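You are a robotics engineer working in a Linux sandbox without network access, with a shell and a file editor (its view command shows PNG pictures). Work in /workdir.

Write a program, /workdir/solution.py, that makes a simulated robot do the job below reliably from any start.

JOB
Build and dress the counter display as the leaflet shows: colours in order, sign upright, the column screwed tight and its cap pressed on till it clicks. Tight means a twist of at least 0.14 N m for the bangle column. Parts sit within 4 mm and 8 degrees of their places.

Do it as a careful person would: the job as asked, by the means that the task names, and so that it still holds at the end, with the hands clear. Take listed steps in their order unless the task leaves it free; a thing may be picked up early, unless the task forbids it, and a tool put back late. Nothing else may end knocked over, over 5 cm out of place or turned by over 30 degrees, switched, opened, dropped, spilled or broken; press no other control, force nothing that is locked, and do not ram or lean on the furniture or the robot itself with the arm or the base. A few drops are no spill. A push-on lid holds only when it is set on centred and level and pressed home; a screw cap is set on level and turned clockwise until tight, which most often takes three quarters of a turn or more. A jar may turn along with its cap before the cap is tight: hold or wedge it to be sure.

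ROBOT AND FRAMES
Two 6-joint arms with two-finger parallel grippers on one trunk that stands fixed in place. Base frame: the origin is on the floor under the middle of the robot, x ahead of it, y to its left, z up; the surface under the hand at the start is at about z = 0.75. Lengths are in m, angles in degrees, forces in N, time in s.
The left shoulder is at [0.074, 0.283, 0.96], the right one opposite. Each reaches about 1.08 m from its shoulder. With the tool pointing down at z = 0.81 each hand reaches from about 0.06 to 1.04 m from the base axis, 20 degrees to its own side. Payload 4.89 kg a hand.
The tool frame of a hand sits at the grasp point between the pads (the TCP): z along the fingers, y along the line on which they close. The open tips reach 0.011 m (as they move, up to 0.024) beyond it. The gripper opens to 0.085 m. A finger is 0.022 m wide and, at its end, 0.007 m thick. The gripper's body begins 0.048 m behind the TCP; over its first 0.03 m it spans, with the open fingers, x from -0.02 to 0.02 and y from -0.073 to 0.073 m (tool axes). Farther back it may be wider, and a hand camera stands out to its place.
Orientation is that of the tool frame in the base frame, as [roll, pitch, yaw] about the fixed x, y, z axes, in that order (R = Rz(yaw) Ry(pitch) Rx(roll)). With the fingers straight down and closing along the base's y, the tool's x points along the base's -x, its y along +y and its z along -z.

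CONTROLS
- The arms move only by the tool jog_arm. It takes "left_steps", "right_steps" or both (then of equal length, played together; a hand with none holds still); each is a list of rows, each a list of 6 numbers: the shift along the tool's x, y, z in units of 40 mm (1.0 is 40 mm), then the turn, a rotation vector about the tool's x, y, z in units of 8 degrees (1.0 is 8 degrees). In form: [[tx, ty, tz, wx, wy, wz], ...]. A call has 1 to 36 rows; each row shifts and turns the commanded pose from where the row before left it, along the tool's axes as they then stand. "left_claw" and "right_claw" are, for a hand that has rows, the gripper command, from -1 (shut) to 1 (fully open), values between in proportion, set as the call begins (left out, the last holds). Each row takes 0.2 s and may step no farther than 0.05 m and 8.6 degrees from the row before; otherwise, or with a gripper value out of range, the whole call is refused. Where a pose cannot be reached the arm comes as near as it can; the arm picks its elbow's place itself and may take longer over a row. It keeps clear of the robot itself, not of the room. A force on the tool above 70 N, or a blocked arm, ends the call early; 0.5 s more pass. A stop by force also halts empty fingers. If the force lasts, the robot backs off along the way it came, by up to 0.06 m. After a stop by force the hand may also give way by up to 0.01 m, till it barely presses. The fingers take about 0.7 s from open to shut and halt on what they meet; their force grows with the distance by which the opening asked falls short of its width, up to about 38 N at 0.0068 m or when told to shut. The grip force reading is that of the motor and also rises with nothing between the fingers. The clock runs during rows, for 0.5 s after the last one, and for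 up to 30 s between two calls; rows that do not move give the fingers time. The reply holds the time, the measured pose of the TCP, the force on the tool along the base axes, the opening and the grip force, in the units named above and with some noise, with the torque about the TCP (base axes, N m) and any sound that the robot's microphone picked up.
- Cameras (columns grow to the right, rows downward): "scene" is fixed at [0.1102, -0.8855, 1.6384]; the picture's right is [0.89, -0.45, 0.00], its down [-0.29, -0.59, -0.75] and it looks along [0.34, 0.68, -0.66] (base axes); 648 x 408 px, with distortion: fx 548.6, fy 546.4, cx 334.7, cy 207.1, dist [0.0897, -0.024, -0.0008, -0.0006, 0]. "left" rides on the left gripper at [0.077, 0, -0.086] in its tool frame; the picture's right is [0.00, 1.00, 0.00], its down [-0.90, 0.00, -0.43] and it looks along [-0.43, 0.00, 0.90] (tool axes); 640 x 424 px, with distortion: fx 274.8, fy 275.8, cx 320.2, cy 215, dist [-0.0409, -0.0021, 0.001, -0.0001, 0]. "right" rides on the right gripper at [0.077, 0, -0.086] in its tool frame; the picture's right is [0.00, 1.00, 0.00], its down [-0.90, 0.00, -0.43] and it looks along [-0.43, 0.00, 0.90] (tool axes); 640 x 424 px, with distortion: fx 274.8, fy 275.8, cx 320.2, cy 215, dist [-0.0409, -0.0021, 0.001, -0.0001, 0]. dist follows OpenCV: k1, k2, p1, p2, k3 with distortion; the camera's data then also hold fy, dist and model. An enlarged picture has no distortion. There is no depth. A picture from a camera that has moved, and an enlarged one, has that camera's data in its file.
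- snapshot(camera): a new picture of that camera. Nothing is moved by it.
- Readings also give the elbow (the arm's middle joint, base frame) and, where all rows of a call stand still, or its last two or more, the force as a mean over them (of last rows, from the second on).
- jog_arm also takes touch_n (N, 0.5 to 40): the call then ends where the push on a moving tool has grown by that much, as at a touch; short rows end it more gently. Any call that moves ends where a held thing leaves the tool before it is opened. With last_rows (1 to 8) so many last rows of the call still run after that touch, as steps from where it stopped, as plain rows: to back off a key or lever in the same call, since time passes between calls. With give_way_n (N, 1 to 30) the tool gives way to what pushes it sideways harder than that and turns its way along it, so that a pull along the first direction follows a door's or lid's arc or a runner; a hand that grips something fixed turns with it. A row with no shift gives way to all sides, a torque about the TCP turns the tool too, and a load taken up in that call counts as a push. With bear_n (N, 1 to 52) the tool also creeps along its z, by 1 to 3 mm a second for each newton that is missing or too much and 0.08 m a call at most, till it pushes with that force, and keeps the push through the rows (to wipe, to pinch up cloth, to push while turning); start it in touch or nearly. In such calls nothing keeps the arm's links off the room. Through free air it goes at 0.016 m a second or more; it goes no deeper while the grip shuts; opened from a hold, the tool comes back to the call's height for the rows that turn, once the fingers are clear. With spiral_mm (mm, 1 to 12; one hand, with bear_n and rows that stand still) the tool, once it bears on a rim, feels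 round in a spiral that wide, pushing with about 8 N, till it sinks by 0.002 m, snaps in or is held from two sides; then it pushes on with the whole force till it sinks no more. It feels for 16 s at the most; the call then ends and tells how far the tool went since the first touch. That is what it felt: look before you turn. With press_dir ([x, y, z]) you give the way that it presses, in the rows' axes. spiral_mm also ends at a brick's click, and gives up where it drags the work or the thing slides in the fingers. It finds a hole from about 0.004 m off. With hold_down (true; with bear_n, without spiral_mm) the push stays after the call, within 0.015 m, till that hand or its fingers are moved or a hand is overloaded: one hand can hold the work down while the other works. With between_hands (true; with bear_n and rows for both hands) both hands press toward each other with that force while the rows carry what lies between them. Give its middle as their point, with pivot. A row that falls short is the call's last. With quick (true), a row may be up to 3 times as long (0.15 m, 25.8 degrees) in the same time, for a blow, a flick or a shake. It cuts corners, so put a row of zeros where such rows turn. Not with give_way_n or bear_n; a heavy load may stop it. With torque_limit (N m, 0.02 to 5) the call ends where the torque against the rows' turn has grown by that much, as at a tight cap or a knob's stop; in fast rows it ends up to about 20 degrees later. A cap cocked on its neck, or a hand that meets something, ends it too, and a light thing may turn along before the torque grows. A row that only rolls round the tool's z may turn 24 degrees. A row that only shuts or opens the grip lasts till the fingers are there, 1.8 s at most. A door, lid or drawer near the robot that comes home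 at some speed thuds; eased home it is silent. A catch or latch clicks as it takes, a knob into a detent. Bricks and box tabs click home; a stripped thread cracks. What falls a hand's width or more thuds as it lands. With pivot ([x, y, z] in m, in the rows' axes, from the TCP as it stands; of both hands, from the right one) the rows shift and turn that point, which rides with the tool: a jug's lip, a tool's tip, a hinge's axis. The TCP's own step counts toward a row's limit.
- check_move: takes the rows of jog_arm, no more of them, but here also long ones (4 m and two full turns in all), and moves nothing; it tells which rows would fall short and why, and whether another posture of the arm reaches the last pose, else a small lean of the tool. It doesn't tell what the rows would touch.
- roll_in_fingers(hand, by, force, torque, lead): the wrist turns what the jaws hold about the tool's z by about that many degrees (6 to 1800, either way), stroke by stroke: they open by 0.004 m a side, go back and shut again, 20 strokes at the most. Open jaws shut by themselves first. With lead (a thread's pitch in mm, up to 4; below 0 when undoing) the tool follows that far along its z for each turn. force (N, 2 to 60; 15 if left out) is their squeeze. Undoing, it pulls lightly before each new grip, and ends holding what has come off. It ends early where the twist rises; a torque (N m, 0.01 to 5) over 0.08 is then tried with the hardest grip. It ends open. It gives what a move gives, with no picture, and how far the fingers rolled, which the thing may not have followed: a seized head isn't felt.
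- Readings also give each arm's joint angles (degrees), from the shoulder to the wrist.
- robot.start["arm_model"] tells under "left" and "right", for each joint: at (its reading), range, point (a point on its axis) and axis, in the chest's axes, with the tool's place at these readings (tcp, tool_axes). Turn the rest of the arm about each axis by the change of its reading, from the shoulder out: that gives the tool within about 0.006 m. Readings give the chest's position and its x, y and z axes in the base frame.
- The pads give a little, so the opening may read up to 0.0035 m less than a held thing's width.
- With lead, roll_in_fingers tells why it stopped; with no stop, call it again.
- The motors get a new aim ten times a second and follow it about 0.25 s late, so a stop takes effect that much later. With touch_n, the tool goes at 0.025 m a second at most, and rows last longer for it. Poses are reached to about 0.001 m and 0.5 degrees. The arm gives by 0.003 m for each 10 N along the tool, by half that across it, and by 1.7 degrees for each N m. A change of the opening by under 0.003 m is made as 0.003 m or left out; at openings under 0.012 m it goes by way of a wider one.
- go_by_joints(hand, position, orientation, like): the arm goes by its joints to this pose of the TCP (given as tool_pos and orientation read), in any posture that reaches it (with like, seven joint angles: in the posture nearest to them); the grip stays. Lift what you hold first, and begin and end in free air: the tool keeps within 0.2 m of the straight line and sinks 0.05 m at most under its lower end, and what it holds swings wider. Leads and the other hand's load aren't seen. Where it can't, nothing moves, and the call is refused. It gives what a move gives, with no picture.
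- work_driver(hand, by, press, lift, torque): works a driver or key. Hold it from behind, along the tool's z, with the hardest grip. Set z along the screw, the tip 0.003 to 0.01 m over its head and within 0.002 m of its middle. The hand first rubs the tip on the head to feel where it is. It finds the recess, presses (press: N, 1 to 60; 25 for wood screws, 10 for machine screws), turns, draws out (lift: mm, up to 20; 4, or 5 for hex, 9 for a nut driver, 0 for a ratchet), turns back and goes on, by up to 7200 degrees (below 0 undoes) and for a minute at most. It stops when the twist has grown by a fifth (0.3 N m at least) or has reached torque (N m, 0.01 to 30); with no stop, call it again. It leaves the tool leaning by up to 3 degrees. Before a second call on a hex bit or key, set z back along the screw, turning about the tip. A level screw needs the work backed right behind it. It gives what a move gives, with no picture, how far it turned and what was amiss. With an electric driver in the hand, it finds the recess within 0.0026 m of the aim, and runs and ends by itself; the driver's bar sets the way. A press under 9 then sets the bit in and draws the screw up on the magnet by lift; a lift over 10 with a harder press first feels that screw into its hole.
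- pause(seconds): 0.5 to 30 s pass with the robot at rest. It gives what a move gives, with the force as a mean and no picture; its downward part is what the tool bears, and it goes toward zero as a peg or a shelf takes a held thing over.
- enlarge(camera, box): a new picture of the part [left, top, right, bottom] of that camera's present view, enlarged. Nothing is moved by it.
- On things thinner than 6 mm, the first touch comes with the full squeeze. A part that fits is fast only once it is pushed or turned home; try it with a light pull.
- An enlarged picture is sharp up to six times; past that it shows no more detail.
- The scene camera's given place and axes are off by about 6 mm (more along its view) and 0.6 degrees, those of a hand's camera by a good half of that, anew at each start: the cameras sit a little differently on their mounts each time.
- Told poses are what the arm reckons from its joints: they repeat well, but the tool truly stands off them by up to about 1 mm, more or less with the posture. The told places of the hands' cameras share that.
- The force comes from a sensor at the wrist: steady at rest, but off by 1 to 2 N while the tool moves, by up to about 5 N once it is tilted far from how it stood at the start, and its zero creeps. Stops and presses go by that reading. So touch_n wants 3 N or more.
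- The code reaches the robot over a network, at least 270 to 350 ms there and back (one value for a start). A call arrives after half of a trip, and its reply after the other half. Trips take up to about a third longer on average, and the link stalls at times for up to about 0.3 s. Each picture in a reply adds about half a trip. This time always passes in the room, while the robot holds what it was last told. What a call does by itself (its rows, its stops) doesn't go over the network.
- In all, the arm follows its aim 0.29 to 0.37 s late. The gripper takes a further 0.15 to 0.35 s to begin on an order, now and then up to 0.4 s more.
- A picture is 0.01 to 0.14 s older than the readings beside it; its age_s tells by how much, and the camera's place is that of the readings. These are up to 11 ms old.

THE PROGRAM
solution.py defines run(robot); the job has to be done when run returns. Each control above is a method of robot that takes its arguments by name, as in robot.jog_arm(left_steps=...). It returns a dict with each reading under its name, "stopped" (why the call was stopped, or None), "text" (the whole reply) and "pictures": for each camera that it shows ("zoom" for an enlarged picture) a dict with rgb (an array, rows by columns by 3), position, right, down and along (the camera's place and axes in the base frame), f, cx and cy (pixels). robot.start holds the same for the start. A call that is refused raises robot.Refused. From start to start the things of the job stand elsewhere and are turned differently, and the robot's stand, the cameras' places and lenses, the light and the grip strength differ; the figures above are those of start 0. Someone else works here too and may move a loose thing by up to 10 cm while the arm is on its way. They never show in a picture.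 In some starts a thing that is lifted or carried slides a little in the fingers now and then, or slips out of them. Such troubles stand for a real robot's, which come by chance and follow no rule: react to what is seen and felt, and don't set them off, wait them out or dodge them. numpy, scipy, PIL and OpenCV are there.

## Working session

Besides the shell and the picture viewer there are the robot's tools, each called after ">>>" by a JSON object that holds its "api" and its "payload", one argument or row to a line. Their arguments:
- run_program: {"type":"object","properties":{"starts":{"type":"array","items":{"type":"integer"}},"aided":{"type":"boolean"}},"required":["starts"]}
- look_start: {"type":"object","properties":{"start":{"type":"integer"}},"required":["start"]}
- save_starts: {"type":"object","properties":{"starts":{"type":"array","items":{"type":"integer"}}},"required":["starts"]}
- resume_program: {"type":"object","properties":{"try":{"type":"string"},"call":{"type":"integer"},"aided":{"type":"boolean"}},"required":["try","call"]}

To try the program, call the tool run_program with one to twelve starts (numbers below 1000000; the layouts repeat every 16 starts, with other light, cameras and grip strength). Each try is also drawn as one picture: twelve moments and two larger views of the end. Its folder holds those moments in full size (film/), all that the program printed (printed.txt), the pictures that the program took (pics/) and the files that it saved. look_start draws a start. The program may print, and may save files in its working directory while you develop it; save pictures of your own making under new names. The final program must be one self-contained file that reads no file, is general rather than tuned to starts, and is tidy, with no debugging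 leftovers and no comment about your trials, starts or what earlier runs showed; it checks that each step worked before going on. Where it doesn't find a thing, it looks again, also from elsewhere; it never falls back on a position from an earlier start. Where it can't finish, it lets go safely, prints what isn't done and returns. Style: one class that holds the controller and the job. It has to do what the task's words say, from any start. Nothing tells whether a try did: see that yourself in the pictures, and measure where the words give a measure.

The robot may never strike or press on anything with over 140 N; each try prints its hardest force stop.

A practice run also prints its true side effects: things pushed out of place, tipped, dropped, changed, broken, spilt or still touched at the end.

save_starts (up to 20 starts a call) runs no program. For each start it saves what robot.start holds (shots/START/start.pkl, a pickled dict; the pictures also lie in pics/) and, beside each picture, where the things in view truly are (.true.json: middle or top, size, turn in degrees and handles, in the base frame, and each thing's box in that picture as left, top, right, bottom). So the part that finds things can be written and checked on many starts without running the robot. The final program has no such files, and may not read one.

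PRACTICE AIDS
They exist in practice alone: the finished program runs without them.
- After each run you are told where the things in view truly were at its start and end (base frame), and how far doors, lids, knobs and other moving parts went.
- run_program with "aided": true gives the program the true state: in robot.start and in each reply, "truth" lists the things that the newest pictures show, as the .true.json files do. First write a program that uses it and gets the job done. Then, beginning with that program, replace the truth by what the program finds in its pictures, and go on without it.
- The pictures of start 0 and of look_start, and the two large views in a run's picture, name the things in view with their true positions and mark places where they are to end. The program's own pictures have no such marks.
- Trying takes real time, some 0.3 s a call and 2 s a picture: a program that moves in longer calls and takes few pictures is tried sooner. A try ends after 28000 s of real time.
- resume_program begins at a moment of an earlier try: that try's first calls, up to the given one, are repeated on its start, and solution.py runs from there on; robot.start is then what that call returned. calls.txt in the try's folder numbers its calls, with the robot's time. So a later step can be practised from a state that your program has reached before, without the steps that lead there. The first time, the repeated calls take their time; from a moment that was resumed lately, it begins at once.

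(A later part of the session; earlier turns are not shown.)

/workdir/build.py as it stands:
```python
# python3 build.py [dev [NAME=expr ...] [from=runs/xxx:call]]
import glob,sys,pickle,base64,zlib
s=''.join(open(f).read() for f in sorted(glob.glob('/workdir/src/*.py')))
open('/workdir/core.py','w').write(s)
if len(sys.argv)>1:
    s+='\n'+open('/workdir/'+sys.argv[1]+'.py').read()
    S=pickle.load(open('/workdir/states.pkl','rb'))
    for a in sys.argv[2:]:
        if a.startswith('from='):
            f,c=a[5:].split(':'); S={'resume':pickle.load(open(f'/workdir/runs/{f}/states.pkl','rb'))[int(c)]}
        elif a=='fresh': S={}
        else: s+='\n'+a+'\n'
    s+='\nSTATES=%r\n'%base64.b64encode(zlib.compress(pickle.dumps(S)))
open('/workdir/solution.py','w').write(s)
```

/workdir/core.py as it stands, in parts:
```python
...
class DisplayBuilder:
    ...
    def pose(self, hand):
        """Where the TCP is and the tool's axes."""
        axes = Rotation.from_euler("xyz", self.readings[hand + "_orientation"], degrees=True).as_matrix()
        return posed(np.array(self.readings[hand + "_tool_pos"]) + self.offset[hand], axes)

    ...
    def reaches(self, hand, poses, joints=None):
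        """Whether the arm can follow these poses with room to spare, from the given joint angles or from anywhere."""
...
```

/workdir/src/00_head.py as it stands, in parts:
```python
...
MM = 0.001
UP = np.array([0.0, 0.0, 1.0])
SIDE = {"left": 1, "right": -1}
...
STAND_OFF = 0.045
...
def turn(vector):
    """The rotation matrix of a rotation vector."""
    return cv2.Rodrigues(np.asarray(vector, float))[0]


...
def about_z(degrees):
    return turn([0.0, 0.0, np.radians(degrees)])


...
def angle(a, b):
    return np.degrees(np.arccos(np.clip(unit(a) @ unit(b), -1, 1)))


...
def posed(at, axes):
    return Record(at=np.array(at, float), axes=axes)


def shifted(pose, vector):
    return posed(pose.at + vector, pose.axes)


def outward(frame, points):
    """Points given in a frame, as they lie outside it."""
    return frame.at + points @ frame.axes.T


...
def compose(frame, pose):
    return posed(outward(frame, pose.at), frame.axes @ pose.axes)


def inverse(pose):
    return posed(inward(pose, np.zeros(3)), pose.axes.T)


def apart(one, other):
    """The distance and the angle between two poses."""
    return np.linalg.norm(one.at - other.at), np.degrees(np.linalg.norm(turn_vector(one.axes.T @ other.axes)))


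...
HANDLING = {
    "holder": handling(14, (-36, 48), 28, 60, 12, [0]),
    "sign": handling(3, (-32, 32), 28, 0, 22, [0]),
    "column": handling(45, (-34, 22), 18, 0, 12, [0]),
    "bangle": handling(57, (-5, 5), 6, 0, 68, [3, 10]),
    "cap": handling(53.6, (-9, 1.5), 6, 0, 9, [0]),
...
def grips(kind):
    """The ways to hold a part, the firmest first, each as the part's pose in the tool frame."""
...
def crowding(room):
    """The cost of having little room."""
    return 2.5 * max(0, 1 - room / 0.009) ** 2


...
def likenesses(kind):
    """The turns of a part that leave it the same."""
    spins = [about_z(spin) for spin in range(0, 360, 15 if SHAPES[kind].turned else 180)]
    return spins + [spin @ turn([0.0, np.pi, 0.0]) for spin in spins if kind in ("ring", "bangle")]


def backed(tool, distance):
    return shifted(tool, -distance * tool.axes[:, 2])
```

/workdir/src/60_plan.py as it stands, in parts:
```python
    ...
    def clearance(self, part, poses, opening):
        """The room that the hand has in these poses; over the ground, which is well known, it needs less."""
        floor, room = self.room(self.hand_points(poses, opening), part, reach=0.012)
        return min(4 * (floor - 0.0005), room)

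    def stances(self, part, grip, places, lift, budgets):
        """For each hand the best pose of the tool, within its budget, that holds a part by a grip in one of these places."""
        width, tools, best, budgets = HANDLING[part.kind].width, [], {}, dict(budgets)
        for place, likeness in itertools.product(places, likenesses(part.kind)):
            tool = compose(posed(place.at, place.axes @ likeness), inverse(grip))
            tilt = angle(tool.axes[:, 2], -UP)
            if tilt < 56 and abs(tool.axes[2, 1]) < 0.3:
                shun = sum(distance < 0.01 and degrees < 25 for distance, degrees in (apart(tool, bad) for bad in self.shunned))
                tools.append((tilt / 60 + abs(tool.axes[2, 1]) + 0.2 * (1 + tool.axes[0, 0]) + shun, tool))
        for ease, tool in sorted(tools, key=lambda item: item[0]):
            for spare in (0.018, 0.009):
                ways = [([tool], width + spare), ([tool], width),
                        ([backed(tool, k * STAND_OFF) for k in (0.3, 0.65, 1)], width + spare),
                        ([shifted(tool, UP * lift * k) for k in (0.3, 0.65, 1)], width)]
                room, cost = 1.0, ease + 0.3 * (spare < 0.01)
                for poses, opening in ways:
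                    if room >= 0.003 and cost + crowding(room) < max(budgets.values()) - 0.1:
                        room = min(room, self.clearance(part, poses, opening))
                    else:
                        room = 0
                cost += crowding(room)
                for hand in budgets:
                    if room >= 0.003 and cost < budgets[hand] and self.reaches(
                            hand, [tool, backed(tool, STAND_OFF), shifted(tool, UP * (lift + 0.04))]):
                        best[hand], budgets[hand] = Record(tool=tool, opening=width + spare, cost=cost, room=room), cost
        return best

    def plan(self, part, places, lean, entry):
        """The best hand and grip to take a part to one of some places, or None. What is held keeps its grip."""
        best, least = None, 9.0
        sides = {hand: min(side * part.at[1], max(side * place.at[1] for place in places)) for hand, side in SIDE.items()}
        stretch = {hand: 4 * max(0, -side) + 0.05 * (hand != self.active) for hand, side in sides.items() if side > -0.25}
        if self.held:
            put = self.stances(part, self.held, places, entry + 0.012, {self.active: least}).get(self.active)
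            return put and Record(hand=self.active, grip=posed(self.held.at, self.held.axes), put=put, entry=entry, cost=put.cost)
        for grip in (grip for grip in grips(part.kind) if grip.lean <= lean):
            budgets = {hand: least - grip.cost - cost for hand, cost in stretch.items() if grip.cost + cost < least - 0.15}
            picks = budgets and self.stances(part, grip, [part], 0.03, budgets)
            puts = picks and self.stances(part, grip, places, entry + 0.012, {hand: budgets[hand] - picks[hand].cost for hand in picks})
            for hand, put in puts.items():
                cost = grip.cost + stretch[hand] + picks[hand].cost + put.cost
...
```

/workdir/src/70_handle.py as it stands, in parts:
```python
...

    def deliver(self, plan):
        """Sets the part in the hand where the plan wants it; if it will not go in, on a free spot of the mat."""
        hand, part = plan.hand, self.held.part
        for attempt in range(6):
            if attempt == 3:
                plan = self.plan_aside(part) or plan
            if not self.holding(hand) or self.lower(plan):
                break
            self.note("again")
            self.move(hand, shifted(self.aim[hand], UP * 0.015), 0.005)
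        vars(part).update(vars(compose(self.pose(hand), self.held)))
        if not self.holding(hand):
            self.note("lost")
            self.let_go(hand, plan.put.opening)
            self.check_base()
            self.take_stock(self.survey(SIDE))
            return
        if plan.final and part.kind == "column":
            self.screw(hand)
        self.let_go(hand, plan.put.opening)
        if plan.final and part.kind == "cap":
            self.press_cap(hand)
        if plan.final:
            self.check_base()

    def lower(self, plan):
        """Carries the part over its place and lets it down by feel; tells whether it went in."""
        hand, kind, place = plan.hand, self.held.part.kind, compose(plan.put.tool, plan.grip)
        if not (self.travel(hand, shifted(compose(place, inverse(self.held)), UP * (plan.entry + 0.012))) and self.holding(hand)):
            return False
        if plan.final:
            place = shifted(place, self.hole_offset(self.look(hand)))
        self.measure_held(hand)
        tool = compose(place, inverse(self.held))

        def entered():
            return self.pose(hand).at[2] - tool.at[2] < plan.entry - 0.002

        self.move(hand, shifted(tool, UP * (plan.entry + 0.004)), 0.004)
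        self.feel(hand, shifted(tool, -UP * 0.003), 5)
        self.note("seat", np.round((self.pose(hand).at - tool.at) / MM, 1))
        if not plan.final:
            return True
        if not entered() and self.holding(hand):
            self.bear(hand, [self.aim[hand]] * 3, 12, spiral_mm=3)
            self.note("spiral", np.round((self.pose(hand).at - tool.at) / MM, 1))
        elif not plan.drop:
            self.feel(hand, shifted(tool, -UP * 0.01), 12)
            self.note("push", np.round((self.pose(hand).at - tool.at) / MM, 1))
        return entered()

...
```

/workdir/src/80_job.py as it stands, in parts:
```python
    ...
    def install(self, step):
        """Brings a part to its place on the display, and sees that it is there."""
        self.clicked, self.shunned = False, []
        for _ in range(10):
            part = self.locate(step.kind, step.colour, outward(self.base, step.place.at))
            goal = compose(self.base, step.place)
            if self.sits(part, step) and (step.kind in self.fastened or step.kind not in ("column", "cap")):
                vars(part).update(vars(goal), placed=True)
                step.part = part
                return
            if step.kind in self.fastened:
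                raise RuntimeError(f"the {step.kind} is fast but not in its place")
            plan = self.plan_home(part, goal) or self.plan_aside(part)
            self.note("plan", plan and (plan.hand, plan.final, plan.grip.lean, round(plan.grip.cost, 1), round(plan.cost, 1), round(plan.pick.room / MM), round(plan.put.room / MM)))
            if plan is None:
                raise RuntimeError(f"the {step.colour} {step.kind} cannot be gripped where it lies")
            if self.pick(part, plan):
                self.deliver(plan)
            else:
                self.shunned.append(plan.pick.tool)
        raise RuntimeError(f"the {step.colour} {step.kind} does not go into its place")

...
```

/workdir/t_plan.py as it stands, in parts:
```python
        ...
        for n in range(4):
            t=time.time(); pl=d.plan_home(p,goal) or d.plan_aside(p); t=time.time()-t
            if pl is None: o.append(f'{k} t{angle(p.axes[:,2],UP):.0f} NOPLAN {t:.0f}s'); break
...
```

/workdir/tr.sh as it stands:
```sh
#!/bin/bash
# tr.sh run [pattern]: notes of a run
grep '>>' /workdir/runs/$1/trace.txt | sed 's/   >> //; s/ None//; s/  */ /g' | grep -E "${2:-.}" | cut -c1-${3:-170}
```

```bash
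cd /workdir && python3 - <<'E'
p='src/60_plan.py'; s=open(p).read()
s=s[:s.index("    def stances(")]+'''    def stances(self, part, grip, places, lift, budgets):
        """For each hand the best pose of the tool, within its budget, that holds a part by a grip in one of these places."""
        width, tools, best, budgets = HANDLING[part.kind].width, [], {}, dict(budgets)
        for place, likeness in itertools.product(places, likenesses(part.kind)):
            tool = compose(posed(place.at, place.axes @ likeness), inverse(grip))
            tilt, drop = angle(tool.axes[:, 2], -UP), getattr(place, "drop", 0)
            if tilt < 56 and abs(tool.axes[2, 1]) < 0.3:
                shun = sum(distance < 0.01 and degrees < 25 for distance, degrees in (apart(tool, bad) for bad in self.shunned))
                tools.append((tilt / 60 + abs(tool.axes[2, 1]) + 0.2 * (1 + tool.axes[0, 0]) + drop / 0.015 + shun, tool, drop))
        for ease, tool, drop in sorted(tools, key=lambda item: item[0]):
            for spare in (0.018, 0.009):
                ways = [([tool], width + spare), ([tool], width),
                        ([backed(tool, k * STAND_OFF) for k in (0.3, 0.65, 1)], width + spare),
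                        ([shifted(tool, UP * lift * k) for k in (0.3, 0.65, 1)], width)]
                room, cost = 1.0, ease + 0.3 * (spare < 0.01)
                for poses, opening in ways:
                    if room >= 0.003 and cost + crowding(room) < max(budgets.values()) - 0.1:
                        room = min(room, self.clearance(part, poses, opening))
                    else:
                        room = 0
                cost += crowding(room)
                for hand in budgets:
                    if room >= 0.003 and cost < budgets[hand] and self.reaches(
                            hand, [tool, backed(tool, STAND_OFF), shifted(tool, UP * (lift + 0.04))]):
                        best[hand] = Record(tool=tool, opening=width + spare, drop=drop, cost=cost, room=room)
                        budgets[hand] = cost
        return best

    def plan(self, part, places, final):
        """The best hand and grip to take a part to one of some places, on the display or aside; None if there is none."""
        best, least, how = None, 9.0, HANDLING[part.kind]
        sides = {hand: min(side * part.at[1], max(side * place.at[1] for place in places)) for hand, side in SIDE.items()}
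        stretch = {hand: 4 * max(0, -side) + 0.05 * (hand != self.active) for hand, side in sides.items() if side > -0.25}
        for grip in (grip for grip in grips(part.kind) if grip.lean <= how.lean or not final):
            budgets = {hand: least - grip.cost - cost for hand, cost in stretch.items() if grip.cost + cost < least - 0.15}
            picks = budgets and self.stances(part, grip, [part], 0.03, budgets)
            puts = picks and self.stances(part, grip, places, final * how.entry + 0.012,
                                          {hand: budgets[hand] - picks[hand].cost for hand in picks})
            for hand, put in puts.items():
                cost = grip.cost + stretch[hand] + picks[hand].cost + put.cost
                if cost < least:
                    best, least = Record(hand=hand, grip=grip, pick=picks[hand], put=put, final=final, cost=cost), cost
        return best

    def plan_home(self, part, step):
        """A plan that takes a part straight to its place, or None."""
        goal = compose(self.base, step.place)
        return self.plan(part, [Record(**vars(shifted(goal, UP * drop)), drop=drop) for drop in HANDLING[part.kind].drops], True)

    def free_spots(self, part):
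        """Points on the mat where a part can be set down, far from everything else."""
        grid = np.array(list(itertools.product(np.arange(-0.16, 0.09, 0.02), np.arange(-0.32, 0.33, 0.02), [-0.02])))
        spots, radius = [], max(part.shape.size) / 2
        for ground in outward(self.board, grid):
            _, room = self.room(ground[None] + 0.03 * UP, part, reach=0.09)
            rim = ground + np.array([about_z(yaw)[0] for yaw in range(0, 360, 20)]) * (radius + 0.012)
            if np.ptp(self.ground(np.vstack([rim, (rim + ground) / 2]))) < 0.001 and room > radius + 0.015:
                spots.append((0.05 * np.linalg.norm(ground - part.at) - room, ground))
        chosen = []
        for _, ground in sorted(spots, key=lambda spot: spot[0]):
            if all(np.linalg.norm(ground - other) > 0.07 for other in chosen):
                chosen.append(ground)
        return chosen[:4]

    def places_aside(self, part, step):
        """Choices of poses on the mat for a part: first those from which it can be taken straight to its place."""
        tilts = {"column": (0, 90), "bangle": (0, 40), "cap": (0, 40), "ring": (0, 40)}.get(part.kind, (90,))
        spots, rest = self.free_spots(part), []
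        for tilt, yaw in ((tilt, yaw) for tilt in tilts for yaw in ((180, 135, 225) if tilt else (0,))):
            axes = about_z(yaw) @ turn([0.0, np.radians(tilt), 0.0])
            places = [posed(spot - UP * (part.shape.skin @ axes[2]).min(), axes) for spot in spots]
            if tilt == 90:
                rest += places
                places = [place for place in places if self.leads_home(part, place, step)]
            yield from [places] * bool(places)
        yield from [rest] * bool(rest)

    def leads_home(self, part, place, step):
        """Whether a part that lay in some other place could be taken from there to its own."""
        now = posed(part.at, part.axes)
        vars(part).update(vars(place))
        plan = self.plan_home(part, step)
        vars(part).update(vars(now))
        return plan is not None

    def plan_aside(self, part, step):
        """A plan that sets a part down on the mat, where it can be gripped better, or None."""
        return next(filter(None, (self.plan(part, places, False) for places in self.places_aside(part, step))), None)

    def plan_relief(self, hand, step):
        """A plan that sets what a hand holds down on the mat, or None."""
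        held = self.held
        for places in self.places_aside(held.part, step):
            for put in self.stances(held.part, held, places, 0.012, {hand: 9.0}).values():
                return Record(hand=hand, grip=posed(held.at, held.axes), put=put, final=False)
        return None
'''
open(p,'w').write(s)
p='src/70_handle.py'; s=open(p).read()
s=s.replace("def deliver(self, plan):","def deliver(self, plan, step):").replace("self.plan_aside(part) or plan","self.plan_relief(hand, step) or plan")
s=s.replace('''compose(plan.put.tool, plan.grip)
        if not (self.travel''','''compose(plan.put.tool, plan.grip)
        entry = plan.final * (HANDLING[kind].entry - plan.put.drop)
        if not (self.travel''').replace("plan.entry","entry").replace("not plan.drop","not plan.put.drop")
open(p,'w').write(s)
p='src/80_job.py'; s=open(p).read()
s=s.replace("self.plan_home(part, goal) or self.plan_aside(part)","self.plan_home(part, step) or self.plan_aside(part, step)").replace("self.deliver(plan)","self.deliver(plan, step)")
s=s.replace('''            goal = compose(self.base, step.place)
''','').replace("vars(goal), placed","vars(compose(self.base, step.place)), placed").replace("round(plan.put.room / MM)","round(plan.put.room / MM), plan.put.drop")
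open(p,'w').write(s)
p='t_plan.py'; s=open(p).read()
s=s.replace("d.plan_home(p,goal) or d.plan_aside(p)","d.plan_home(p,st) or d.plan_aside(p,st)").replace("pl.drop","pl.put.drop")
open(p,'w').write(s)
E
python3 build.py dev_job VERBOSE=False && export OMP_NUM_THREADS=1 OPENBLAS_NUM_THREADS=1 && (timeout 570 python3 t_plan.py 11 22 > v/p1.txt 2>&1 & timeout 570 python3 t_plan.py 15 12 > v/p2.txt 2>&1; wait; cat v/p1.txt v/p2.txt)
```

```text
11 | 51s | colu t90 r STAGE l45 g0.8 c2.6 r8/12 3s | shor t73 l STAGE l105 g2.5 c4.8 r3/12 17s | shor t90 l d5 l45 g1.9 c4.7 r4/8 3s | medi t90 l STAGE l90 g1.9 c2.3 r8/12 8s | medi t90 r d0 l45 g1.8 c5.1 r4/12 2s
22 | 37s | colu t90 r STAGE l45 g0.8 c2.4 r12/12 2s | shor t90 l STAGE l75 g1.6 c2.5 r10/12 13s | shor t90 r d5 l45 g1.9 c5.6 r4/8 4s | medi t111 l STAGE l90 g2.1 c2.9 r10/12 8s | medi t90 l d5 l45 g1.8 c4.7 r4/9 2s
15 | 62s | colu t91 l STAGE l90 g1.8 c2.3 r12/12 9s | colu t90 r STAGE l45 g0.8 c2.4 r12/12 2s | bang t16 r STAGE l15 g0.9 c1.5 r11/7 9s | shor t103 l STAGE l90 g1.6 c2.5 r8/12 13s | shor t90 r d5 l45 g1.9 c4.7 r4/8 3s | medi t90 l STAGE l90 g1.9 c2.6 r12/12 8s | medi t90 r d0 l45 g1.8 c4.8 r4/12 1s
12 | 32s | colu t91 r STAGE l45 g1.1 c3.5 r6/12 3s | shor t90 l STAGE l90 g1.6 c2.6 r12/12 14s | shor t90 r d5 l45 g1.9 c4.7 r4/8 3s
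```

>>> {"api": "run_program", "payload": {
  "starts": [17,18,19,20,21,22],
  "aided": true
}}

```text
start 17: the program ran to its end; ended at 163 s after 63 calls; force stops 0; side effects: none; picture: runs/019_start17/film.png
truly, at the start (base frame, m): short ring post middle [0.565, 0.237, 0.79], turned -90.0 degrees; resin ring middle [0.461, 0.249, 0.767], turned 97.0 degrees; medium ring post middle [0.662, 0.243, 0.783], turned -33.0 degrees; resin ring middle [0.31, 0.294, 0.767], turned -97.0 degrees; tall ring post middle [0.401, 0.299, 0.802], turned 77.0 degrees; resin ring middle [0.281, 0.205, 0.755], turned 6.0 degrees; medium ring post middle [0.614, 0.139, 0.795], turned 172.0 degrees; resin ring middle [0.342, 0.129, 0.767], turned -161.0 degrees; short ring post middle [0.609, 0.084, 0.788], turned -131.0 degrees; resin ring middle [0.435, 0.171, 0.767], turned -141.0 degrees; sign holder middle [0.51, 0.27, 0.812], turned -90.0 degrees; sign holder middle [0.51, 0.21, 0.812], turned -90.0 degrees; display sign middle [0.345, -0.05, 0.794], turned -90.0 degrees; small resin bangle middle [0.47, -0.36, 0.769], turned -90.0 degrees; small resin bangle middle [0.287, -0.209, 0.766], turned -84.0 degrees; small resin bangle middle [0.322, -0.328, 0.769], turned 116.0 degrees
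truly, at the end (base frame, m): short ring post middle [0.565, 0.237, 0.79], turned -90.0 degrees; resin ring middle [0.461, 0.249, 0.767], turned 97.0 degrees; medium ring post middle [0.662, 0.243, 0.783], turned -33.0 degrees; tall ring post middle [0.401, 0.299, 0.802], turned 77.0 degrees; resin ring middle [0.281, 0.205, 0.755], turned 6.0 degrees; medium ring post middle [0.614, 0.139, 0.795], turned 172.0 degrees; resin ring middle [0.342, 0.129, 0.767], turned -161.0 degrees; short ring post middle [0.609, 0.084, 0.788], turned -131.0 degrees; resin ring middle [0.435, 0.171, 0.767], turned -141.0 degrees; sign holder middle [0.51, 0.27, 0.812], turned -90.0 degrees; sign holder middle [0.535, 0.166, 0.783], turned 6.0 degrees; display sign middle [0.345, -0.05, 0.794], turned -90.0 degrees; small resin bangle middle [0.47, -0.36, 0.769], turned -90.0 degrees; small resin bangle middle [0.287, -0.209, 0.766], turned -84.0 degrees; small resin bangle middle [0.322, -0.328, 0.769], turned 116.0 degrees; small resin bangle middle [0.281, -0.058, 0.765], turned 94.0 degrees
^^^^
  File "solution.py", line 1441, in install
    raise RuntimeError(f"the {step.colour} {step.kind} cannot be gripped where it lies")
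RuntimeError: the gold holder cannot be gripped where it lies

calls 63 cpu 87 time 162.1

start 18: the program ran to its end; ended at 1461 s after 587 calls; force stops 0; side effects: none; picture: runs/019_start18/film.png
truly, at the start (base frame, m): short ring post middle [0.515, 0.294, 0.79], turned -75.0 degrees; resin ring middle [0.527, 0.413, 0.767], turned -71.0 degrees; medium ring post middle [0.556, 0.277, 0.795], turned -70.0 degrees; resin ring middle [0.32, 0.251, 0.767], turned 142.0 degrees; tall ring post middle [0.378, 0.242, 0.802], turned -167.0 degrees; resin ring middle [0.239, 0.298, 0.763], turned 60.0 degrees; medium ring post middle [0.6, 0.302, 0.783], turned 150.0 degrees; resin ring middle [0.251, 0.127, 0.767], turned 131.0 degrees; short ring post middle [0.55, 0.163, 0.788], turned -84.0 degrees; resin ring middle [0.267, 0.196, 0.767], turned 141.0 degrees; sign holder middle [0.46, 0.37, 0.812], turned -90.0 degrees; sign holder middle [0.46, 0.31, 0.812], turned -90.0 degrees; display sign middle [0.295, 0.05, 0.794], turned -90.0 degrees; small resin bangle middle [0.314, -0.186, 0.769], turned -89.0 degrees; small resin bangle middle [0.238, -0.159, 0.767], turned -93.0 degrees; small resin bangle middle [0.263, -0.27, 0.769], turned -11.0 degrees
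truly, at the end (base frame, m): short ring post middle [0.407, 0.001, 0.796], turned -86.0 degrees; resin ring middle [0.409, 0.176, 0.801], turned -101.0 degrees; medium ring post middle [0.409, 0.132, 0.803], turned -22.0 degrees; resin ring middle [0.409, 0.132, 0.815], turned -171.0 degrees; tall ring post middle [0.408, 0.089, 0.81], turned -123.0 degrees; resin ring middle [0.407, 0.089, 0.829], turned 51.0 degrees; medium ring post middle [0.408, 0.044, 0.803], turned -159.0 degrees; resin ring middle [0.407, 0.045, 0.815], turned 169.0 degrees; short ring post middle [0.409, 0.177, 0.796], turned 90.0 degrees; resin ring middle [0.406, 0.001, 0.801], turned 98.0 degrees; sign holder middle [0.492, 0.01, 0.818], turned -91.0 degrees; sign holder middle [0.494, 0.166, 0.818], turned -91.0 degrees; display sign middle [0.494, 0.091, 0.876], turned -91.0 degrees; small resin bangle middle [0.453, -0.056, 0.789], turned -91.0 degrees; small resin bangle middle [0.451, -0.057, 0.803], turned -95.0 degrees; small resin bangle middle [0.451, -0.055, 0.817], turned -12.0 degrees
calls 587 cpu 97 time 1460.7

start 19: the program ran to its end; ended at 1609 s after 659 calls; force stops 0; side effects: none; picture: runs/019_start19/film.png
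truly, at the start (base frame, m): short ring post middle [0.661, 0.045, 0.788], turned 10.0 degrees; resin ring middle [0.339, -0.008, 0.763], turned 27.0 degrees; medium ring post middle [0.678, 0.285, 0.783], turned 169.0 degrees; resin ring middle [0.333, 0.271, 0.763], turned -94.0 degrees; tall ring post middle [0.635, 0.399, 0.763], turned 0.0 degrees; resin ring middle [0.337, 0.21, 0.762], turned 121.0 degrees; medium ring post middle [0.648, 0.234, 0.795], turned -13.0 degrees; resin ring middle [0.506, 0.389, 0.755], turned 5.0 degrees; short ring post middle [0.645, 0.152, 0.788], turned -3.0 degrees; resin ring middle [0.402, 0.359, 0.767], turned 69.0 degrees; sign holder middle [0.56, 0.32, 0.812], turned -90.0 degrees; sign holder middle [0.56, 0.26, 0.812], turned -90.0 degrees; display sign middle [0.395, 0.0, 0.794], turned -90.0 degrees; small resin bangle middle [0.34, -0.166, 0.767], turned 115.0 degrees; small resin bangle middle [0.369, -0.336, 0.769], turned 136.0 degrees; small resin bangle middle [0.486, -0.34, 0.769], turned -135.0 degrees
truly, at the end (base frame, m): short ring post middle [0.507, -0.049, 0.796], turned -137.0 degrees; resin ring middle [0.504, 0.126, 0.801], turned 139.0 degrees; medium ring post middle [0.506, -0.006, 0.803], turned 126.0 degrees; resin ring middle [0.504, 0.082, 0.815], turned 154.0 degrees; tall ring post middle [0.505, 0.038, 0.81], turned -49.0 degrees; resin ring middle [0.336, 0.21, 0.761], turned 121.0 degrees; medium ring post middle [0.505, 0.083, 0.803], turned -62.0 degrees; resin ring middle [0.506, 0.389, 0.755], turned 5.0 degrees; short ring post middle [0.505, 0.126, 0.796], turned 96.0 degrees; resin ring middle [0.402, 0.359, 0.767], turned 70.0 degrees; sign holder middle [0.591,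 -0.039, 0.818], turned -89.0 degrees; sign holder middle [0.591, 0.117, 0.818], turned -90.0 degrees; display sign middle [0.591, 0.04, 0.876], turned 90.0 degrees; small resin bangle middle [0.553, -0.105, 0.789], turned 117.0 degrees; small resin bangle middle [0.553, -0.106, 0.803], turned 137.0 degrees; small resin bangle middle [0.552, -0.105, 0.817], turned -136.0 degrees
^^^^
  File "solution.py", line 1441, in install
    raise RuntimeError(f"the {step.colour} {step.kind} cannot be gripped where it lies")
RuntimeError: the orange ring cannot be gripped where it lies

calls 659 cpu 165 time 1608.3

start 20: the program ran to its end; ended at 1345 s after 491 calls; force stops 0; side effects: display bangle black on the floor; picture: runs/019_start20/film.png
truly, at the start (base frame, m): short ring post middle [0.615, 0.287, 0.79], turned -90.0 degrees; resin ring middle [0.33, 0.091, 0.755], turned 109.0 degrees; medium ring post middle [0.699, -0.136, 0.771], turned 93.0 degrees; resin ring middle [0.449, 0.341, 0.767], turned 178.0 degrees; tall ring post middle [0.508, 0.424, 0.762], turned -98.0 degrees; resin ring middle [0.351, 0.307, 0.767], turned 121.0 degrees; medium ring post middle [0.707, 0.265, 0.783], turned -94.0 degrees; resin ring middle [0.381, 0.186, 0.767], turned -135.0 degrees; short ring post middle [0.656, 0.283, 0.788], turned 34.0 degrees; resin ring middle [0.374, 0.357, 0.767], turned 52.0 degrees; sign holder middle [0.56, 0.32, 0.812], turned -90.0 degrees; sign holder middle [0.56, 0.26, 0.812], turned -90.0 degrees; display sign middle [0.395, 0.0, 0.794], turned -90.0 degrees; small resin bangle middle [0.332, -0.18, 0.765], turned -91.0 degrees; small resin bangle middle [0.439, -0.285, 0.769], turned 39.0 degrees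; small resin bangle middle [0.546, -0.214, 0.769], turned 103.0 degrees
truly, at the end (base frame, m): short ring post middle [0.631, 0.19, 0.787], turned 131.0 degrees; resin ring middle [0.33, 0.091, 0.755], turned 109.0 degrees; medium ring post middle [0.699, -0.136, 0.771], turned 93.0 degrees; resin ring middle [0.459, 0.305, 0.767], turned 175.0 degrees; tall ring post middle [0.508, 0.424, 0.762], turned -98.0 degrees; resin ring middle [0.36, 0.275, 0.767], turned 118.0 degrees; medium ring post middle [0.707, 0.265, 0.783], turned -94.0 degrees; resin ring middle [0.385, 0.156, 0.767], turned -137.0 degrees; short ring post middle [0.656, 0.202, 0.773], turned -32.0 degrees; resin ring middle [0.385, 0.324, 0.767], turned 50.0 degrees; sign holder middle [0.571, 0.219, 0.783], turned -174.0 degrees; sign holder middle [0.445, 0.219, 0.769], turned -90.0 degrees; display sign middle [0.393, -0.028, 0.794], turned -93.0 degrees; small resin bangle middle [0.328, -0.183, 0.767], turned -98.0 degrees; small resin bangle middle [0.423, -0.31, 0.769], turned 36.0 degrees; small resin bangle middle [0.533, -0.244, 0.769], turned 101.0 degrees
~~~~~~~~^^^^^^
  File "solution.py", line 1446, in install
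    raise RuntimeError(f"the {step.colour} {step.kind} does not go into its place")
RuntimeError: the gold holder does not go into its place

calls 491 cpu 716 time 1344.8

start 21: the program ran to its end; ended at 1334 s after 580 calls; force stops 0; side effects: none; picture: runs/019_start21/film.png
truly, at the start (base frame, m): short ring post middle [0.626, 0.277, 0.776], turned 129.0 degrees; resin ring middle [0.308, 0.085, 0.767], turned -36.0 degrees; medium ring post middle [0.603, 0.036, 0.795], turned -119.0 degrees; resin ring middle [0.309, 0.143, 0.767], turned 146.0 degrees; tall ring post middle [0.371, 0.262, 0.802], turned 36.0 degrees; resin ring middle [0.506, 0.383, 0.763], turned -172.0 degrees; medium ring post middle [0.613, 0.22, 0.795], turned 177.0 degrees; resin ring middle [0.395, 0.385, 0.755], turned 16.0 degrees; short ring post middle [0.51, 0.201, 0.79], turned -90.0 degrees; resin ring middle [0.408, 0.199, 0.767], turned -112.0 degrees; sign holder middle [0.51, 0.32, 0.812], turned -90.0 degrees; sign holder middle [0.51, 0.26, 0.812], turned -90.0 degrees; display sign middle [0.345, 0.0, 0.794], turned -90.0 degrees; small resin bangle middle [0.42, -0.368, 0.769], turned -18.0 degrees; small resin bangle middle [0.375, -0.215, 0.769], turned -90.0 degrees; small resin bangle middle [0.32, -0.32, 0.769], turned -76.0 degrees
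truly, at the end (base frame, m): short ring post middle [0.455, -0.05, 0.796], turned 86.0 degrees; resin ring middle [0.454, 0.125, 0.801], turned 9.0 degrees; medium ring post middle [0.456, 0.081, 0.803], turned 148.0 degrees; resin ring middle [0.455, 0.082, 0.815], turned -166.0 degrees; tall ring post middle [0.455, 0.038, 0.81], turned 76.0 degrees; resin ring middle [0.455, 0.037, 0.829], turned -162.0 degrees; medium ring post middle [0.455, -0.006, 0.803], turned -137.0 degrees; resin ring middle [0.395, 0.385, 0.755], turned 16.0 degrees; short ring post middle [0.456, 0.125, 0.796], turned -83.0 degrees; resin ring middle [0.408, 0.199, 0.767], turned -112.0 degrees; sign holder middle [0.54, -0.041, 0.818], turned -90.0 degrees; sign holder middle [0.541, 0.115, 0.818], turned -90.0 degrees; display sign middle [0.541, 0.036, 0.876], turned 90.0 degrees; small resin bangle middle [0.499, -0.107, 0.789], turned -22.0 degrees; small resin bangle middle [0.5, -0.107, 0.803], turned -92.0 degrees; small resin bangle middle [0.5, -0.108, 0.817], turned -78.0 degrees
colour, outward(self.base, step.place.at))
  File "solution.py", line 1230, in locate
    raise RuntimeError(f"the {colour} {kind} is not to be found")
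RuntimeError: the green ring is not to be found

calls 580 cpu 50 time 1333.3

start 22: the program ran to its end; ended at 1136 s after 429 calls; force stops 0; side effects: none; picture: runs/019_start22/film.png
truly, at the start (base frame, m): short ring post middle [0.691, 0.199, 0.761], turned 94.0 degrees; resin ring middle [0.525, 0.388, 0.767], turned 76.0 degrees; medium ring post middle [0.615, 0.251, 0.797], turned -90.0 degrees; resin ring middle [0.366, 0.4, 0.767], turned -15.0 degrees; tall ring post middle [0.442, 0.44, 0.79], turned -171.0 degrees; resin ring middle [0.433, 0.37, 0.767], turned 18.0 degrees; medium ring post middle [0.685, 0.292, 0.766], turned -29.0 degrees; resin ring middle [0.36, 0.339, 0.767], turned 173.0 degrees; short ring post middle [0.56, 0.251, 0.79], turned -90.0 degrees; resin ring middle [0.35, 0.121, 0.767], turned 160.0 degrees; sign holder middle [0.56, 0.37, 0.812], turned -90.0 degrees; sign holder middle [0.56, 0.31, 0.812], turned -90.0 degrees; display sign middle [0.395, 0.05, 0.794], turned -90.0 degrees; small resin bangle middle [0.515, -0.305, 0.769], turned 92.0 degrees; small resin bangle middle [0.368, -0.167, 0.769], turned -108.0 degrees; small resin bangle middle [0.335, -0.073, 0.766], turned -3.0 degrees
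truly, at the end (base frame, m): short ring post middle [0.423, -0.05, 0.773], turned -71.0 degrees; resin ring middle [0.525, 0.388, 0.767], turned 76.0 degrees; medium ring post middle [0.615, 0.251, 0.797], turned -90.0 degrees; resin ring middle [0.366, 0.4, 0.767], turned -15.0 degrees; tall ring post middle [0.442, 0.44, 0.79], turned -171.0 degrees; resin ring middle [0.433, 0.37, 0.767], turned 18.0 degrees; medium ring post middle [0.685, 0.292, 0.766], turned -29.0 degrees; resin ring middle [0.36, 0.339, 0.767], turned 173.0 degrees; short ring post middle [0.505, 0.176, 0.796], turned -95.0 degrees; resin ring middle [0.35, 0.121, 0.767], turned 160.0 degrees; sign holder middle [0.59, 0.009, 0.818], turned -90.0 degrees; sign holder middle [0.59, 0.165, 0.818], turned -90.0 degrees; display sign middle [0.591, 0.088, 0.876], turned 90.0 degrees; small resin bangle middle [0.549, -0.056, 0.789], turned 91.0 degrees; small resin bangle middle [0.552, -0.057, 0.803], turned -118.0 degrees; small resin bangle middle [0.552, -0.056, 0.817], turned -4.0 degrees
~~~^^^^^^
  File "solution.py", line 1446, in install
    raise RuntimeError(f"the {step.colour} {step.kind} does not go into its place")
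RuntimeError: the white short post does not go into its place

calls 429 cpu 93 time 1135.8
```

```bash
cd /workdir && ./tr.sh 019_start17 . 150 | head -20; grep -v '>>' runs/019_start17/trace.txt | sed 's/\["left joints.*//; s/\["right joints.*//' | sed -n 3,13p | cut -c1-290; echo; ./tr.sh 019_start20 . 150 | head -32
```

```text
==== step 0 holder gold call 0
inspect holder gold s0.61 tilt0.7 moved[0.33 0.14 0.39] err[0.02 0.65 0.39] t0
off [-29.8 145.4 -5.9] 0.0
plan ('left', True, 0, np.float64(0.0), np.float64(0.4), 12, 12, np.float64(0.0))
last holder gold s0.75 tilt0.0 moved[-1.04 0.17 -0. ] err[-1.02 0.82 -0. ] t0
again
lost
base [0.68 0.69 0.72] [-0.53 -0.31 0. ] 0.02
inspect holder gold s0.58 tilt87.7 moved[ 0.33 0.09 -0.46] err[-0.44 -0.03 -0.26] t90
off [ -5.2 100.8 -35.1] 87.7
plan
FAIL Traceback (most recent call last):
#4 jog_arm left 13 {'left_claw': 1.0} p=[0.4925, 0.226, 0.8943] F=[0.8, -0.7, 0.6] M=[0.13, 0.12, 0.0] w=0.0852 g=0.0  []
#6 jog_arm left 24 {'left_claw': -0.25} p=[0.5108, 0.2107, 0.8616] F=[0.0, 0.3, 0.3] M=[-0.02, 0.01, 0.02] w=0.032 g=0.1  []
#8 jog_arm left 7 {'touch_n': 6} p=[0.5101, 0.2107, 0.8289] F=[0.0, 0.0, 0.8] M=[0.01, 0.0, 0.02] w=0.032 g=0.1  []
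#9 jog_arm left 9 {'touch_n': 6} p=[0.5104, 0.2105, 0.8169] F=[0.0, 0.2, 0.5] M=[-0.02, 0.01, 0.03] w=0.032 g=0.0  []
#10 jog_arm left 3 {'left_claw': -0.91} p=[0.5105, 0.2105, 0.817] F=[0.5, 0.3, 0.7] M=[-0.05, 0.05, 0.03] w=0.014 g=20.9  []
#11 jog_arm left 8 {} p=[0.5102, 0.211, 0.8465] F=[-0.2, -0.1, -0.1] M=[0.02, 0.0, 0.0] w=0.014 g=21.4  []
#12 jog_arm left 15 {} p=[0.5413, 0.0642, 0.9156] F=[0.3, 0.1, -0.1] M=[-0.02, 0.07, 0.02] w=0.0044 g=0.0 stopped in row 11 (left hand): the held thing left the tool; the commanded pose is now the measured one ['heard: thud']
#13 jog_arm left 6 {} p=[0.5409, 0.0642, 0.9305] F=[0.2, 0.3, -0.2] M=[-0.04, 0.02, 0.0] w=0.0044 g=0.1  []
#14 jog_arm left 3 {'left_claw': -0.25} p=[0.5409, 0.0642, 0.9304] F=[-0.2, 0.1, -0.2] M=[-0.01, -0.03, -0.01] w=0.0324 g=0.0  []
#15 jog_arm left 8 {} p=[0.541, 0.0642, 0.976] F=[0.0, 0.4, 0.1] M=[-0.04, 0.01, -0.01] w=0.0324 g=0.1  []
#16 jog_arm left 14 {'left_claw': 1.0} p=[0.5005, -0.0495, 0.9734] F=[-0.9, 0.8, 1.1] M=[-0.08, -0.13, 0.07] w=0.0852 g=0.0  []

==== step 0 holder gold call 0
inspect holder gold s0.57 tilt0.3 moved[-0.22 1. -0.4 ] err[-0.35 0.93 -0.4 ] t0
off [-29.6 145.8 -5.1] 0.0
plan ('left', True, 0, np.float64(0.0), np.float64(0.4), 12, 12, np.float64(0.0))
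last holder gold s0.38 tilt0.0 moved[ 1.37 -0.3 0. ] err[1.02 0.63 0. ] t0
again
lost
base [0.35 0.35 0.61] [ -2.62 -30.48 0. ] 2.94
inspect holder gold s0.58 tilt86.5 moved[-2.02 0.09 2.63] err[-1.97 0.33 1.99] t90
off [ -2.3 94.1 -32.1] 86.5
plan ('left', True, 45, np.float64(2.5), np.float64(4.4), 7, 10, np.float64(0.0))
last holder gold s0.51 tilt86.5 moved[ 1.82 -0.24 0. ] err[-0.15 0.09 1.99] t90
blocked
inspect holder gold s0.57 tilt85.9 moved[-2.18 0.33 3.24] err[-2.22 0.39 2.43] t90
off [ -2.6 94.2 -31.7] 85.9
plan ('left', True, 45, np.float64(2.5), np.float64(4.3), 8, 10, np.float64(0.0))
last holder gold s0.38 tilt85.9 moved[ 1.67 -0.32 0. ] err[-0.54 0.07 2.43] t90
blocked
inspect holder gold s0.61 tilt90.2 moved[-0.41 0.52 0.01] err[-0.37 0.44 -0.7 ] t90
off [ -0.7 94.3 -34.8] 90.2
plan ('left', True, 45, np.float64(2.5), np.float64(6.4), 3, 10, np.float64(0.0))
last holder gold s0.60 tilt90.2 moved[ 1.13 -0.23 0. ] err[ 0.76 0.21 -0.7 ] t90
blocked
inspect holder gold s0.63 tilt89.9 moved[-0.25 0.07 -0.06] err[-0.27 0.17 -0.65] t90
off [ -0.6 94.1 -34.8] 89.9
plan ('left', True, 45, np.float64(2.5), np.float64(6.6), 3, 10, np.float64(0.0))
last holder gold s0.44 tilt89.9 moved[-0.67 -0.96 -0. ] err[-0.93 -0.79 -0.65] t90
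blocked
inspect holder gold s0.59 tilt87.6 moved[-0.82 0.18 1.09] err[-1.01 0.18 0.5 ] t90
off [ -1.4 94. -33.6] 87.6
plan ('left', True, 45, np.float64(2.5), np.float64(6.6), 6, 10, np.float64(0.0))
last holder gold s0.45 tilt87.6 moved[ 1.07 -0.16 0. ] err[0.06 0.02 0.5 ] t90
```

View /workdir/runs/019_start20/film.png

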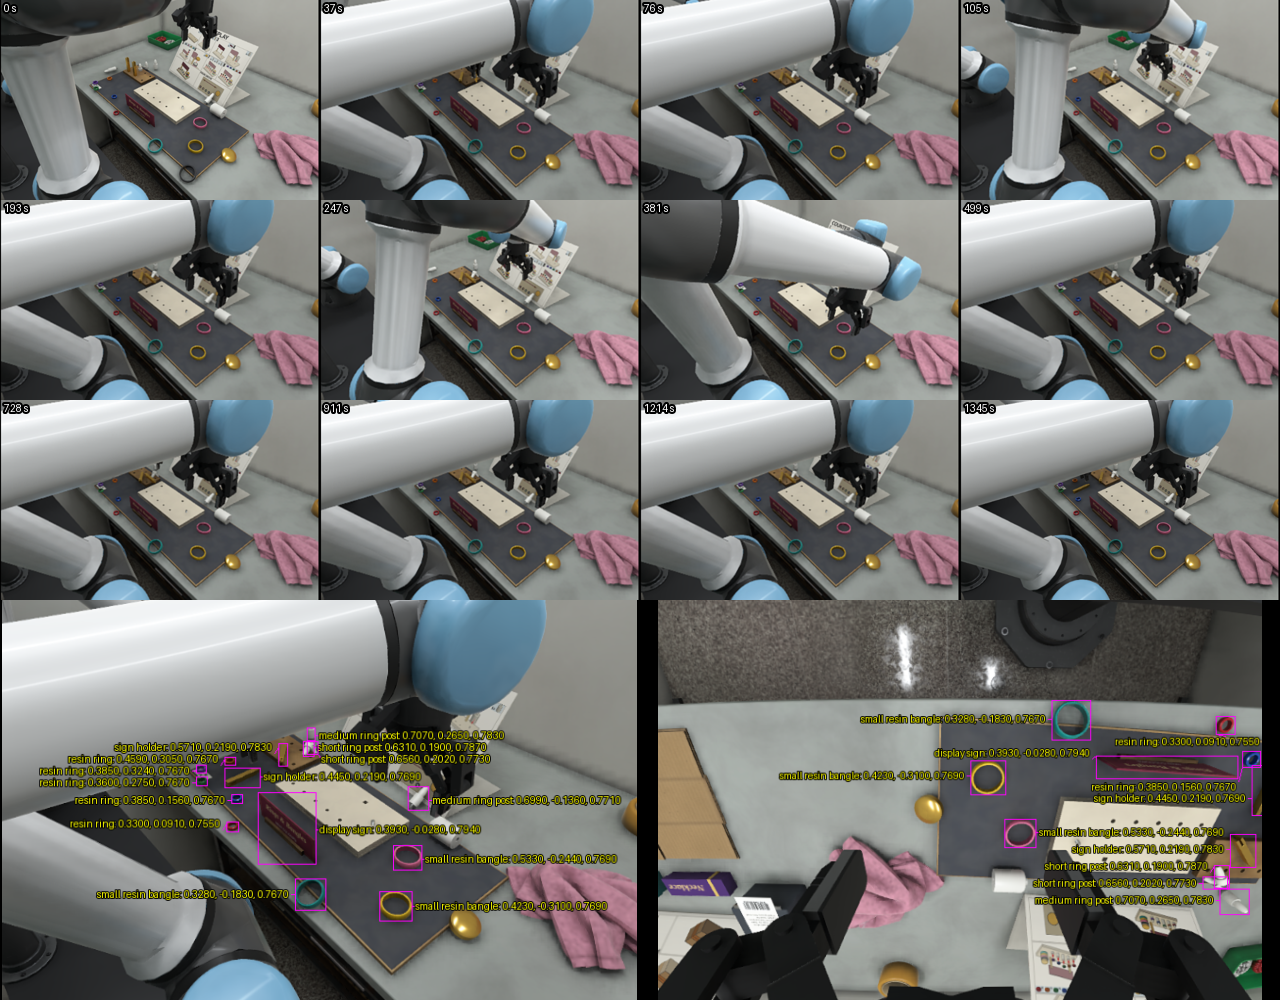

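```bash
cd /workdir && cat > cl.sh <<'E'
#!/bin/bash
# cl.sh run from to : calls and notes
awk -v a=$2 -v b=$3 '/^#/{n=substr($1,2)+0} n>=a&&n<=b' /workdir/runs/$1/trace.txt | sed -E "s/\[\"(left|right) joints allow[^\"]*\"(, )?/[/; s/ jog_arm / /; s/np.float64//g; s/the commanded pose[^[]*//; s/the force on the tool changed by as much as was asked/TOUCH/; s/stopped in //; s/\((left|right) hand\)//; s/ +\[\]//; s/'//g; s/, /,/g; s/ None//; s/ \{\}//; s/(left|right)_claw: /c/; s/press_dir: \[[^]]*\]//" | cut -c1-${4:-200}
E
chmod +x cl.sh; ./cl.sh 019_start20 6 17; for s in 18 19 21 22; do echo == $s; ./tr.sh 019_start$s '====|again|lost|blocked|missed|no way|spiral|FAIL|cap |twist' 100 | grep -B1 -E 'again|lost|blocked|missed|no way|spiral|FAIL|^cap|twist' | grep -v '^--' | tr '\n' ';' ; echo; done
```

```text
#6 left 22 {c-0.25} p=[0.559,0.261,0.862] F=[0.0,-0.1,0.3] M=[0.02,0.02,0.01] w=0.0319 g=0.1
   >> last holder gold s0.38 tilt0.0 moved[ 1.37 -0.3   0.  ] err[1.02 0.63 0.  ] t0
#8 left 7 {touch_n: 6} p=[0.56,0.2604,0.8287] F=[0.4,-0.1,0.6] M=[0.0,0.06,0.02] w=0.0319 g=0.0
#9 left 9 {touch_n: 6} p=[0.5599,0.2605,0.8168] F=[0.1,-0.2,0.4] M=[0.03,0.03,0.02] w=0.0319 g=0.0
#10 left 3 {c-0.91} p=[0.5599,0.2604,0.8169] F=[1.7,-1.5,-0.2] M=[0.15,0.06,0.29] w=0.0155 g=43.3
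#11 left 8 p=[0.5594,0.2595,0.8454] F=[0.0,-4.4,-18.1] M=[0.24,0.18,0.53] w=0.0155 g=42.6
#12 left 31 p=[0.5876,0.1156,0.8489] F=[0.2,0.0,0.1] M=[0.01,0.03,0.02] w=0.0192 g=44.5  [heard: thud,thud,thud,thud]
#13 left 3 p=[0.5886,0.1145,0.8462] F=[0.3,0.0,0.1] M=[0.0,0.05,0.02] w=0.0192 g=45.0
   >> again
#14 left 6 p=[0.5886,0.1149,0.8611] F=[0.0,0.1,-0.2] M=[-0.02,0.0,0.01] w=0.0192 g=44.9
   >> lost
#15 left 3 {c-0.25} p=[0.5886,0.1149,0.8611] F=[0.1,0.0,-0.1] M=[0.0,0.01,0.01] w=0.0316 g=0.2
#16 left 8 p=[0.5886,0.1147,0.9058] F=[0.2,-0.1,-0.2] M=[0.01,0.03,0.01] w=0.0316 g=0.0
#17 left 16 {c1.0} p=[0.5495,0.0,0.9732] F=[0.9,0.5,-0.2] M=[-0.05,0.17,0.03] w=0.0853 g=0.1
   >> base [0.35 0.35 0.61] [ -2.62 -30.48   0.  ] 2.94
== 18
==== step 1 holder gold call 25;spiral [-4.3 0.2 1. ];==== step 2 sign wine call 49;no way;==== step 3 column white call 87;spiral [-1.2 -0.9 3.7];twist 8 0.22;==== step 6 bangle pink call 235;missed;held cap gold s0.75 tilt0.3 [ 0.07 0.04 -0. ] -0.0 | steady 0.75 slid 0.78 [-0.13 0.06 0.44] -1.1;spiral [ 0.8 -1.4 2.6];cap touch [ 0.2 0.9 -3.5];cap 40 True [-0.4 0.5 -4.1];
== 19
==== step 1 holder gold call 25;spiral [-2.4 1.9 1.1];==== step 3 column white call 79;twist 8 0.22;held cap gold s0.68 tilt0.2 [0.08 0.22 0. ] 0.0 | steady 0.68 slid 0.72 [-0.36 0.2 0.87] -1.0;cap touch [ 0.3 -0.4 -2.2];cap 40 True [ 0.1 -0.2 -3.1];==== step 13 tall post white call 402;again;lost;spiral [ 0.8 0.8 -5.4];==== step 14 ring red call 528;blocked;==== step 15 ring orange call 604;missed;FAIL Traceback (most recent call last):;
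== 21
==== step 3 column white call 73;twist 8 0.22;held cap gold s0.76 tilt0.4 [ 0.09 0.32 -0. ] -0.0 | steady 0.76 slid 0.8 [ 0.37 0.31 -0.37] -0.2;cap touch [-0.1 0.1 -3.2];cap 40 True [-1. 0.5 -4.3];==== step 11 medium post white call 347;spiral [ 1.3 -2. 0.5];==== step 16 ring green call 465;FAIL Traceback (most recent call last):;
== 22
==== step 3 column white call 73;twist 8 0.23;held cap gold s0.77 tilt0.3 [ 0.16 0.15 -0. ] -0.0 | steady 0.77 slid 0.79 [ 0.35 0.18 -0.22] -0.2;cap touch [ 0.5 0.6 -2.5];cap 40 True [ 0.6 0.1 -3.8];==== step 10 short post white call 332;no way;no way;no way;no way;no way;no way;no way;no way;FAIL Traceback (most recent call last):;
```

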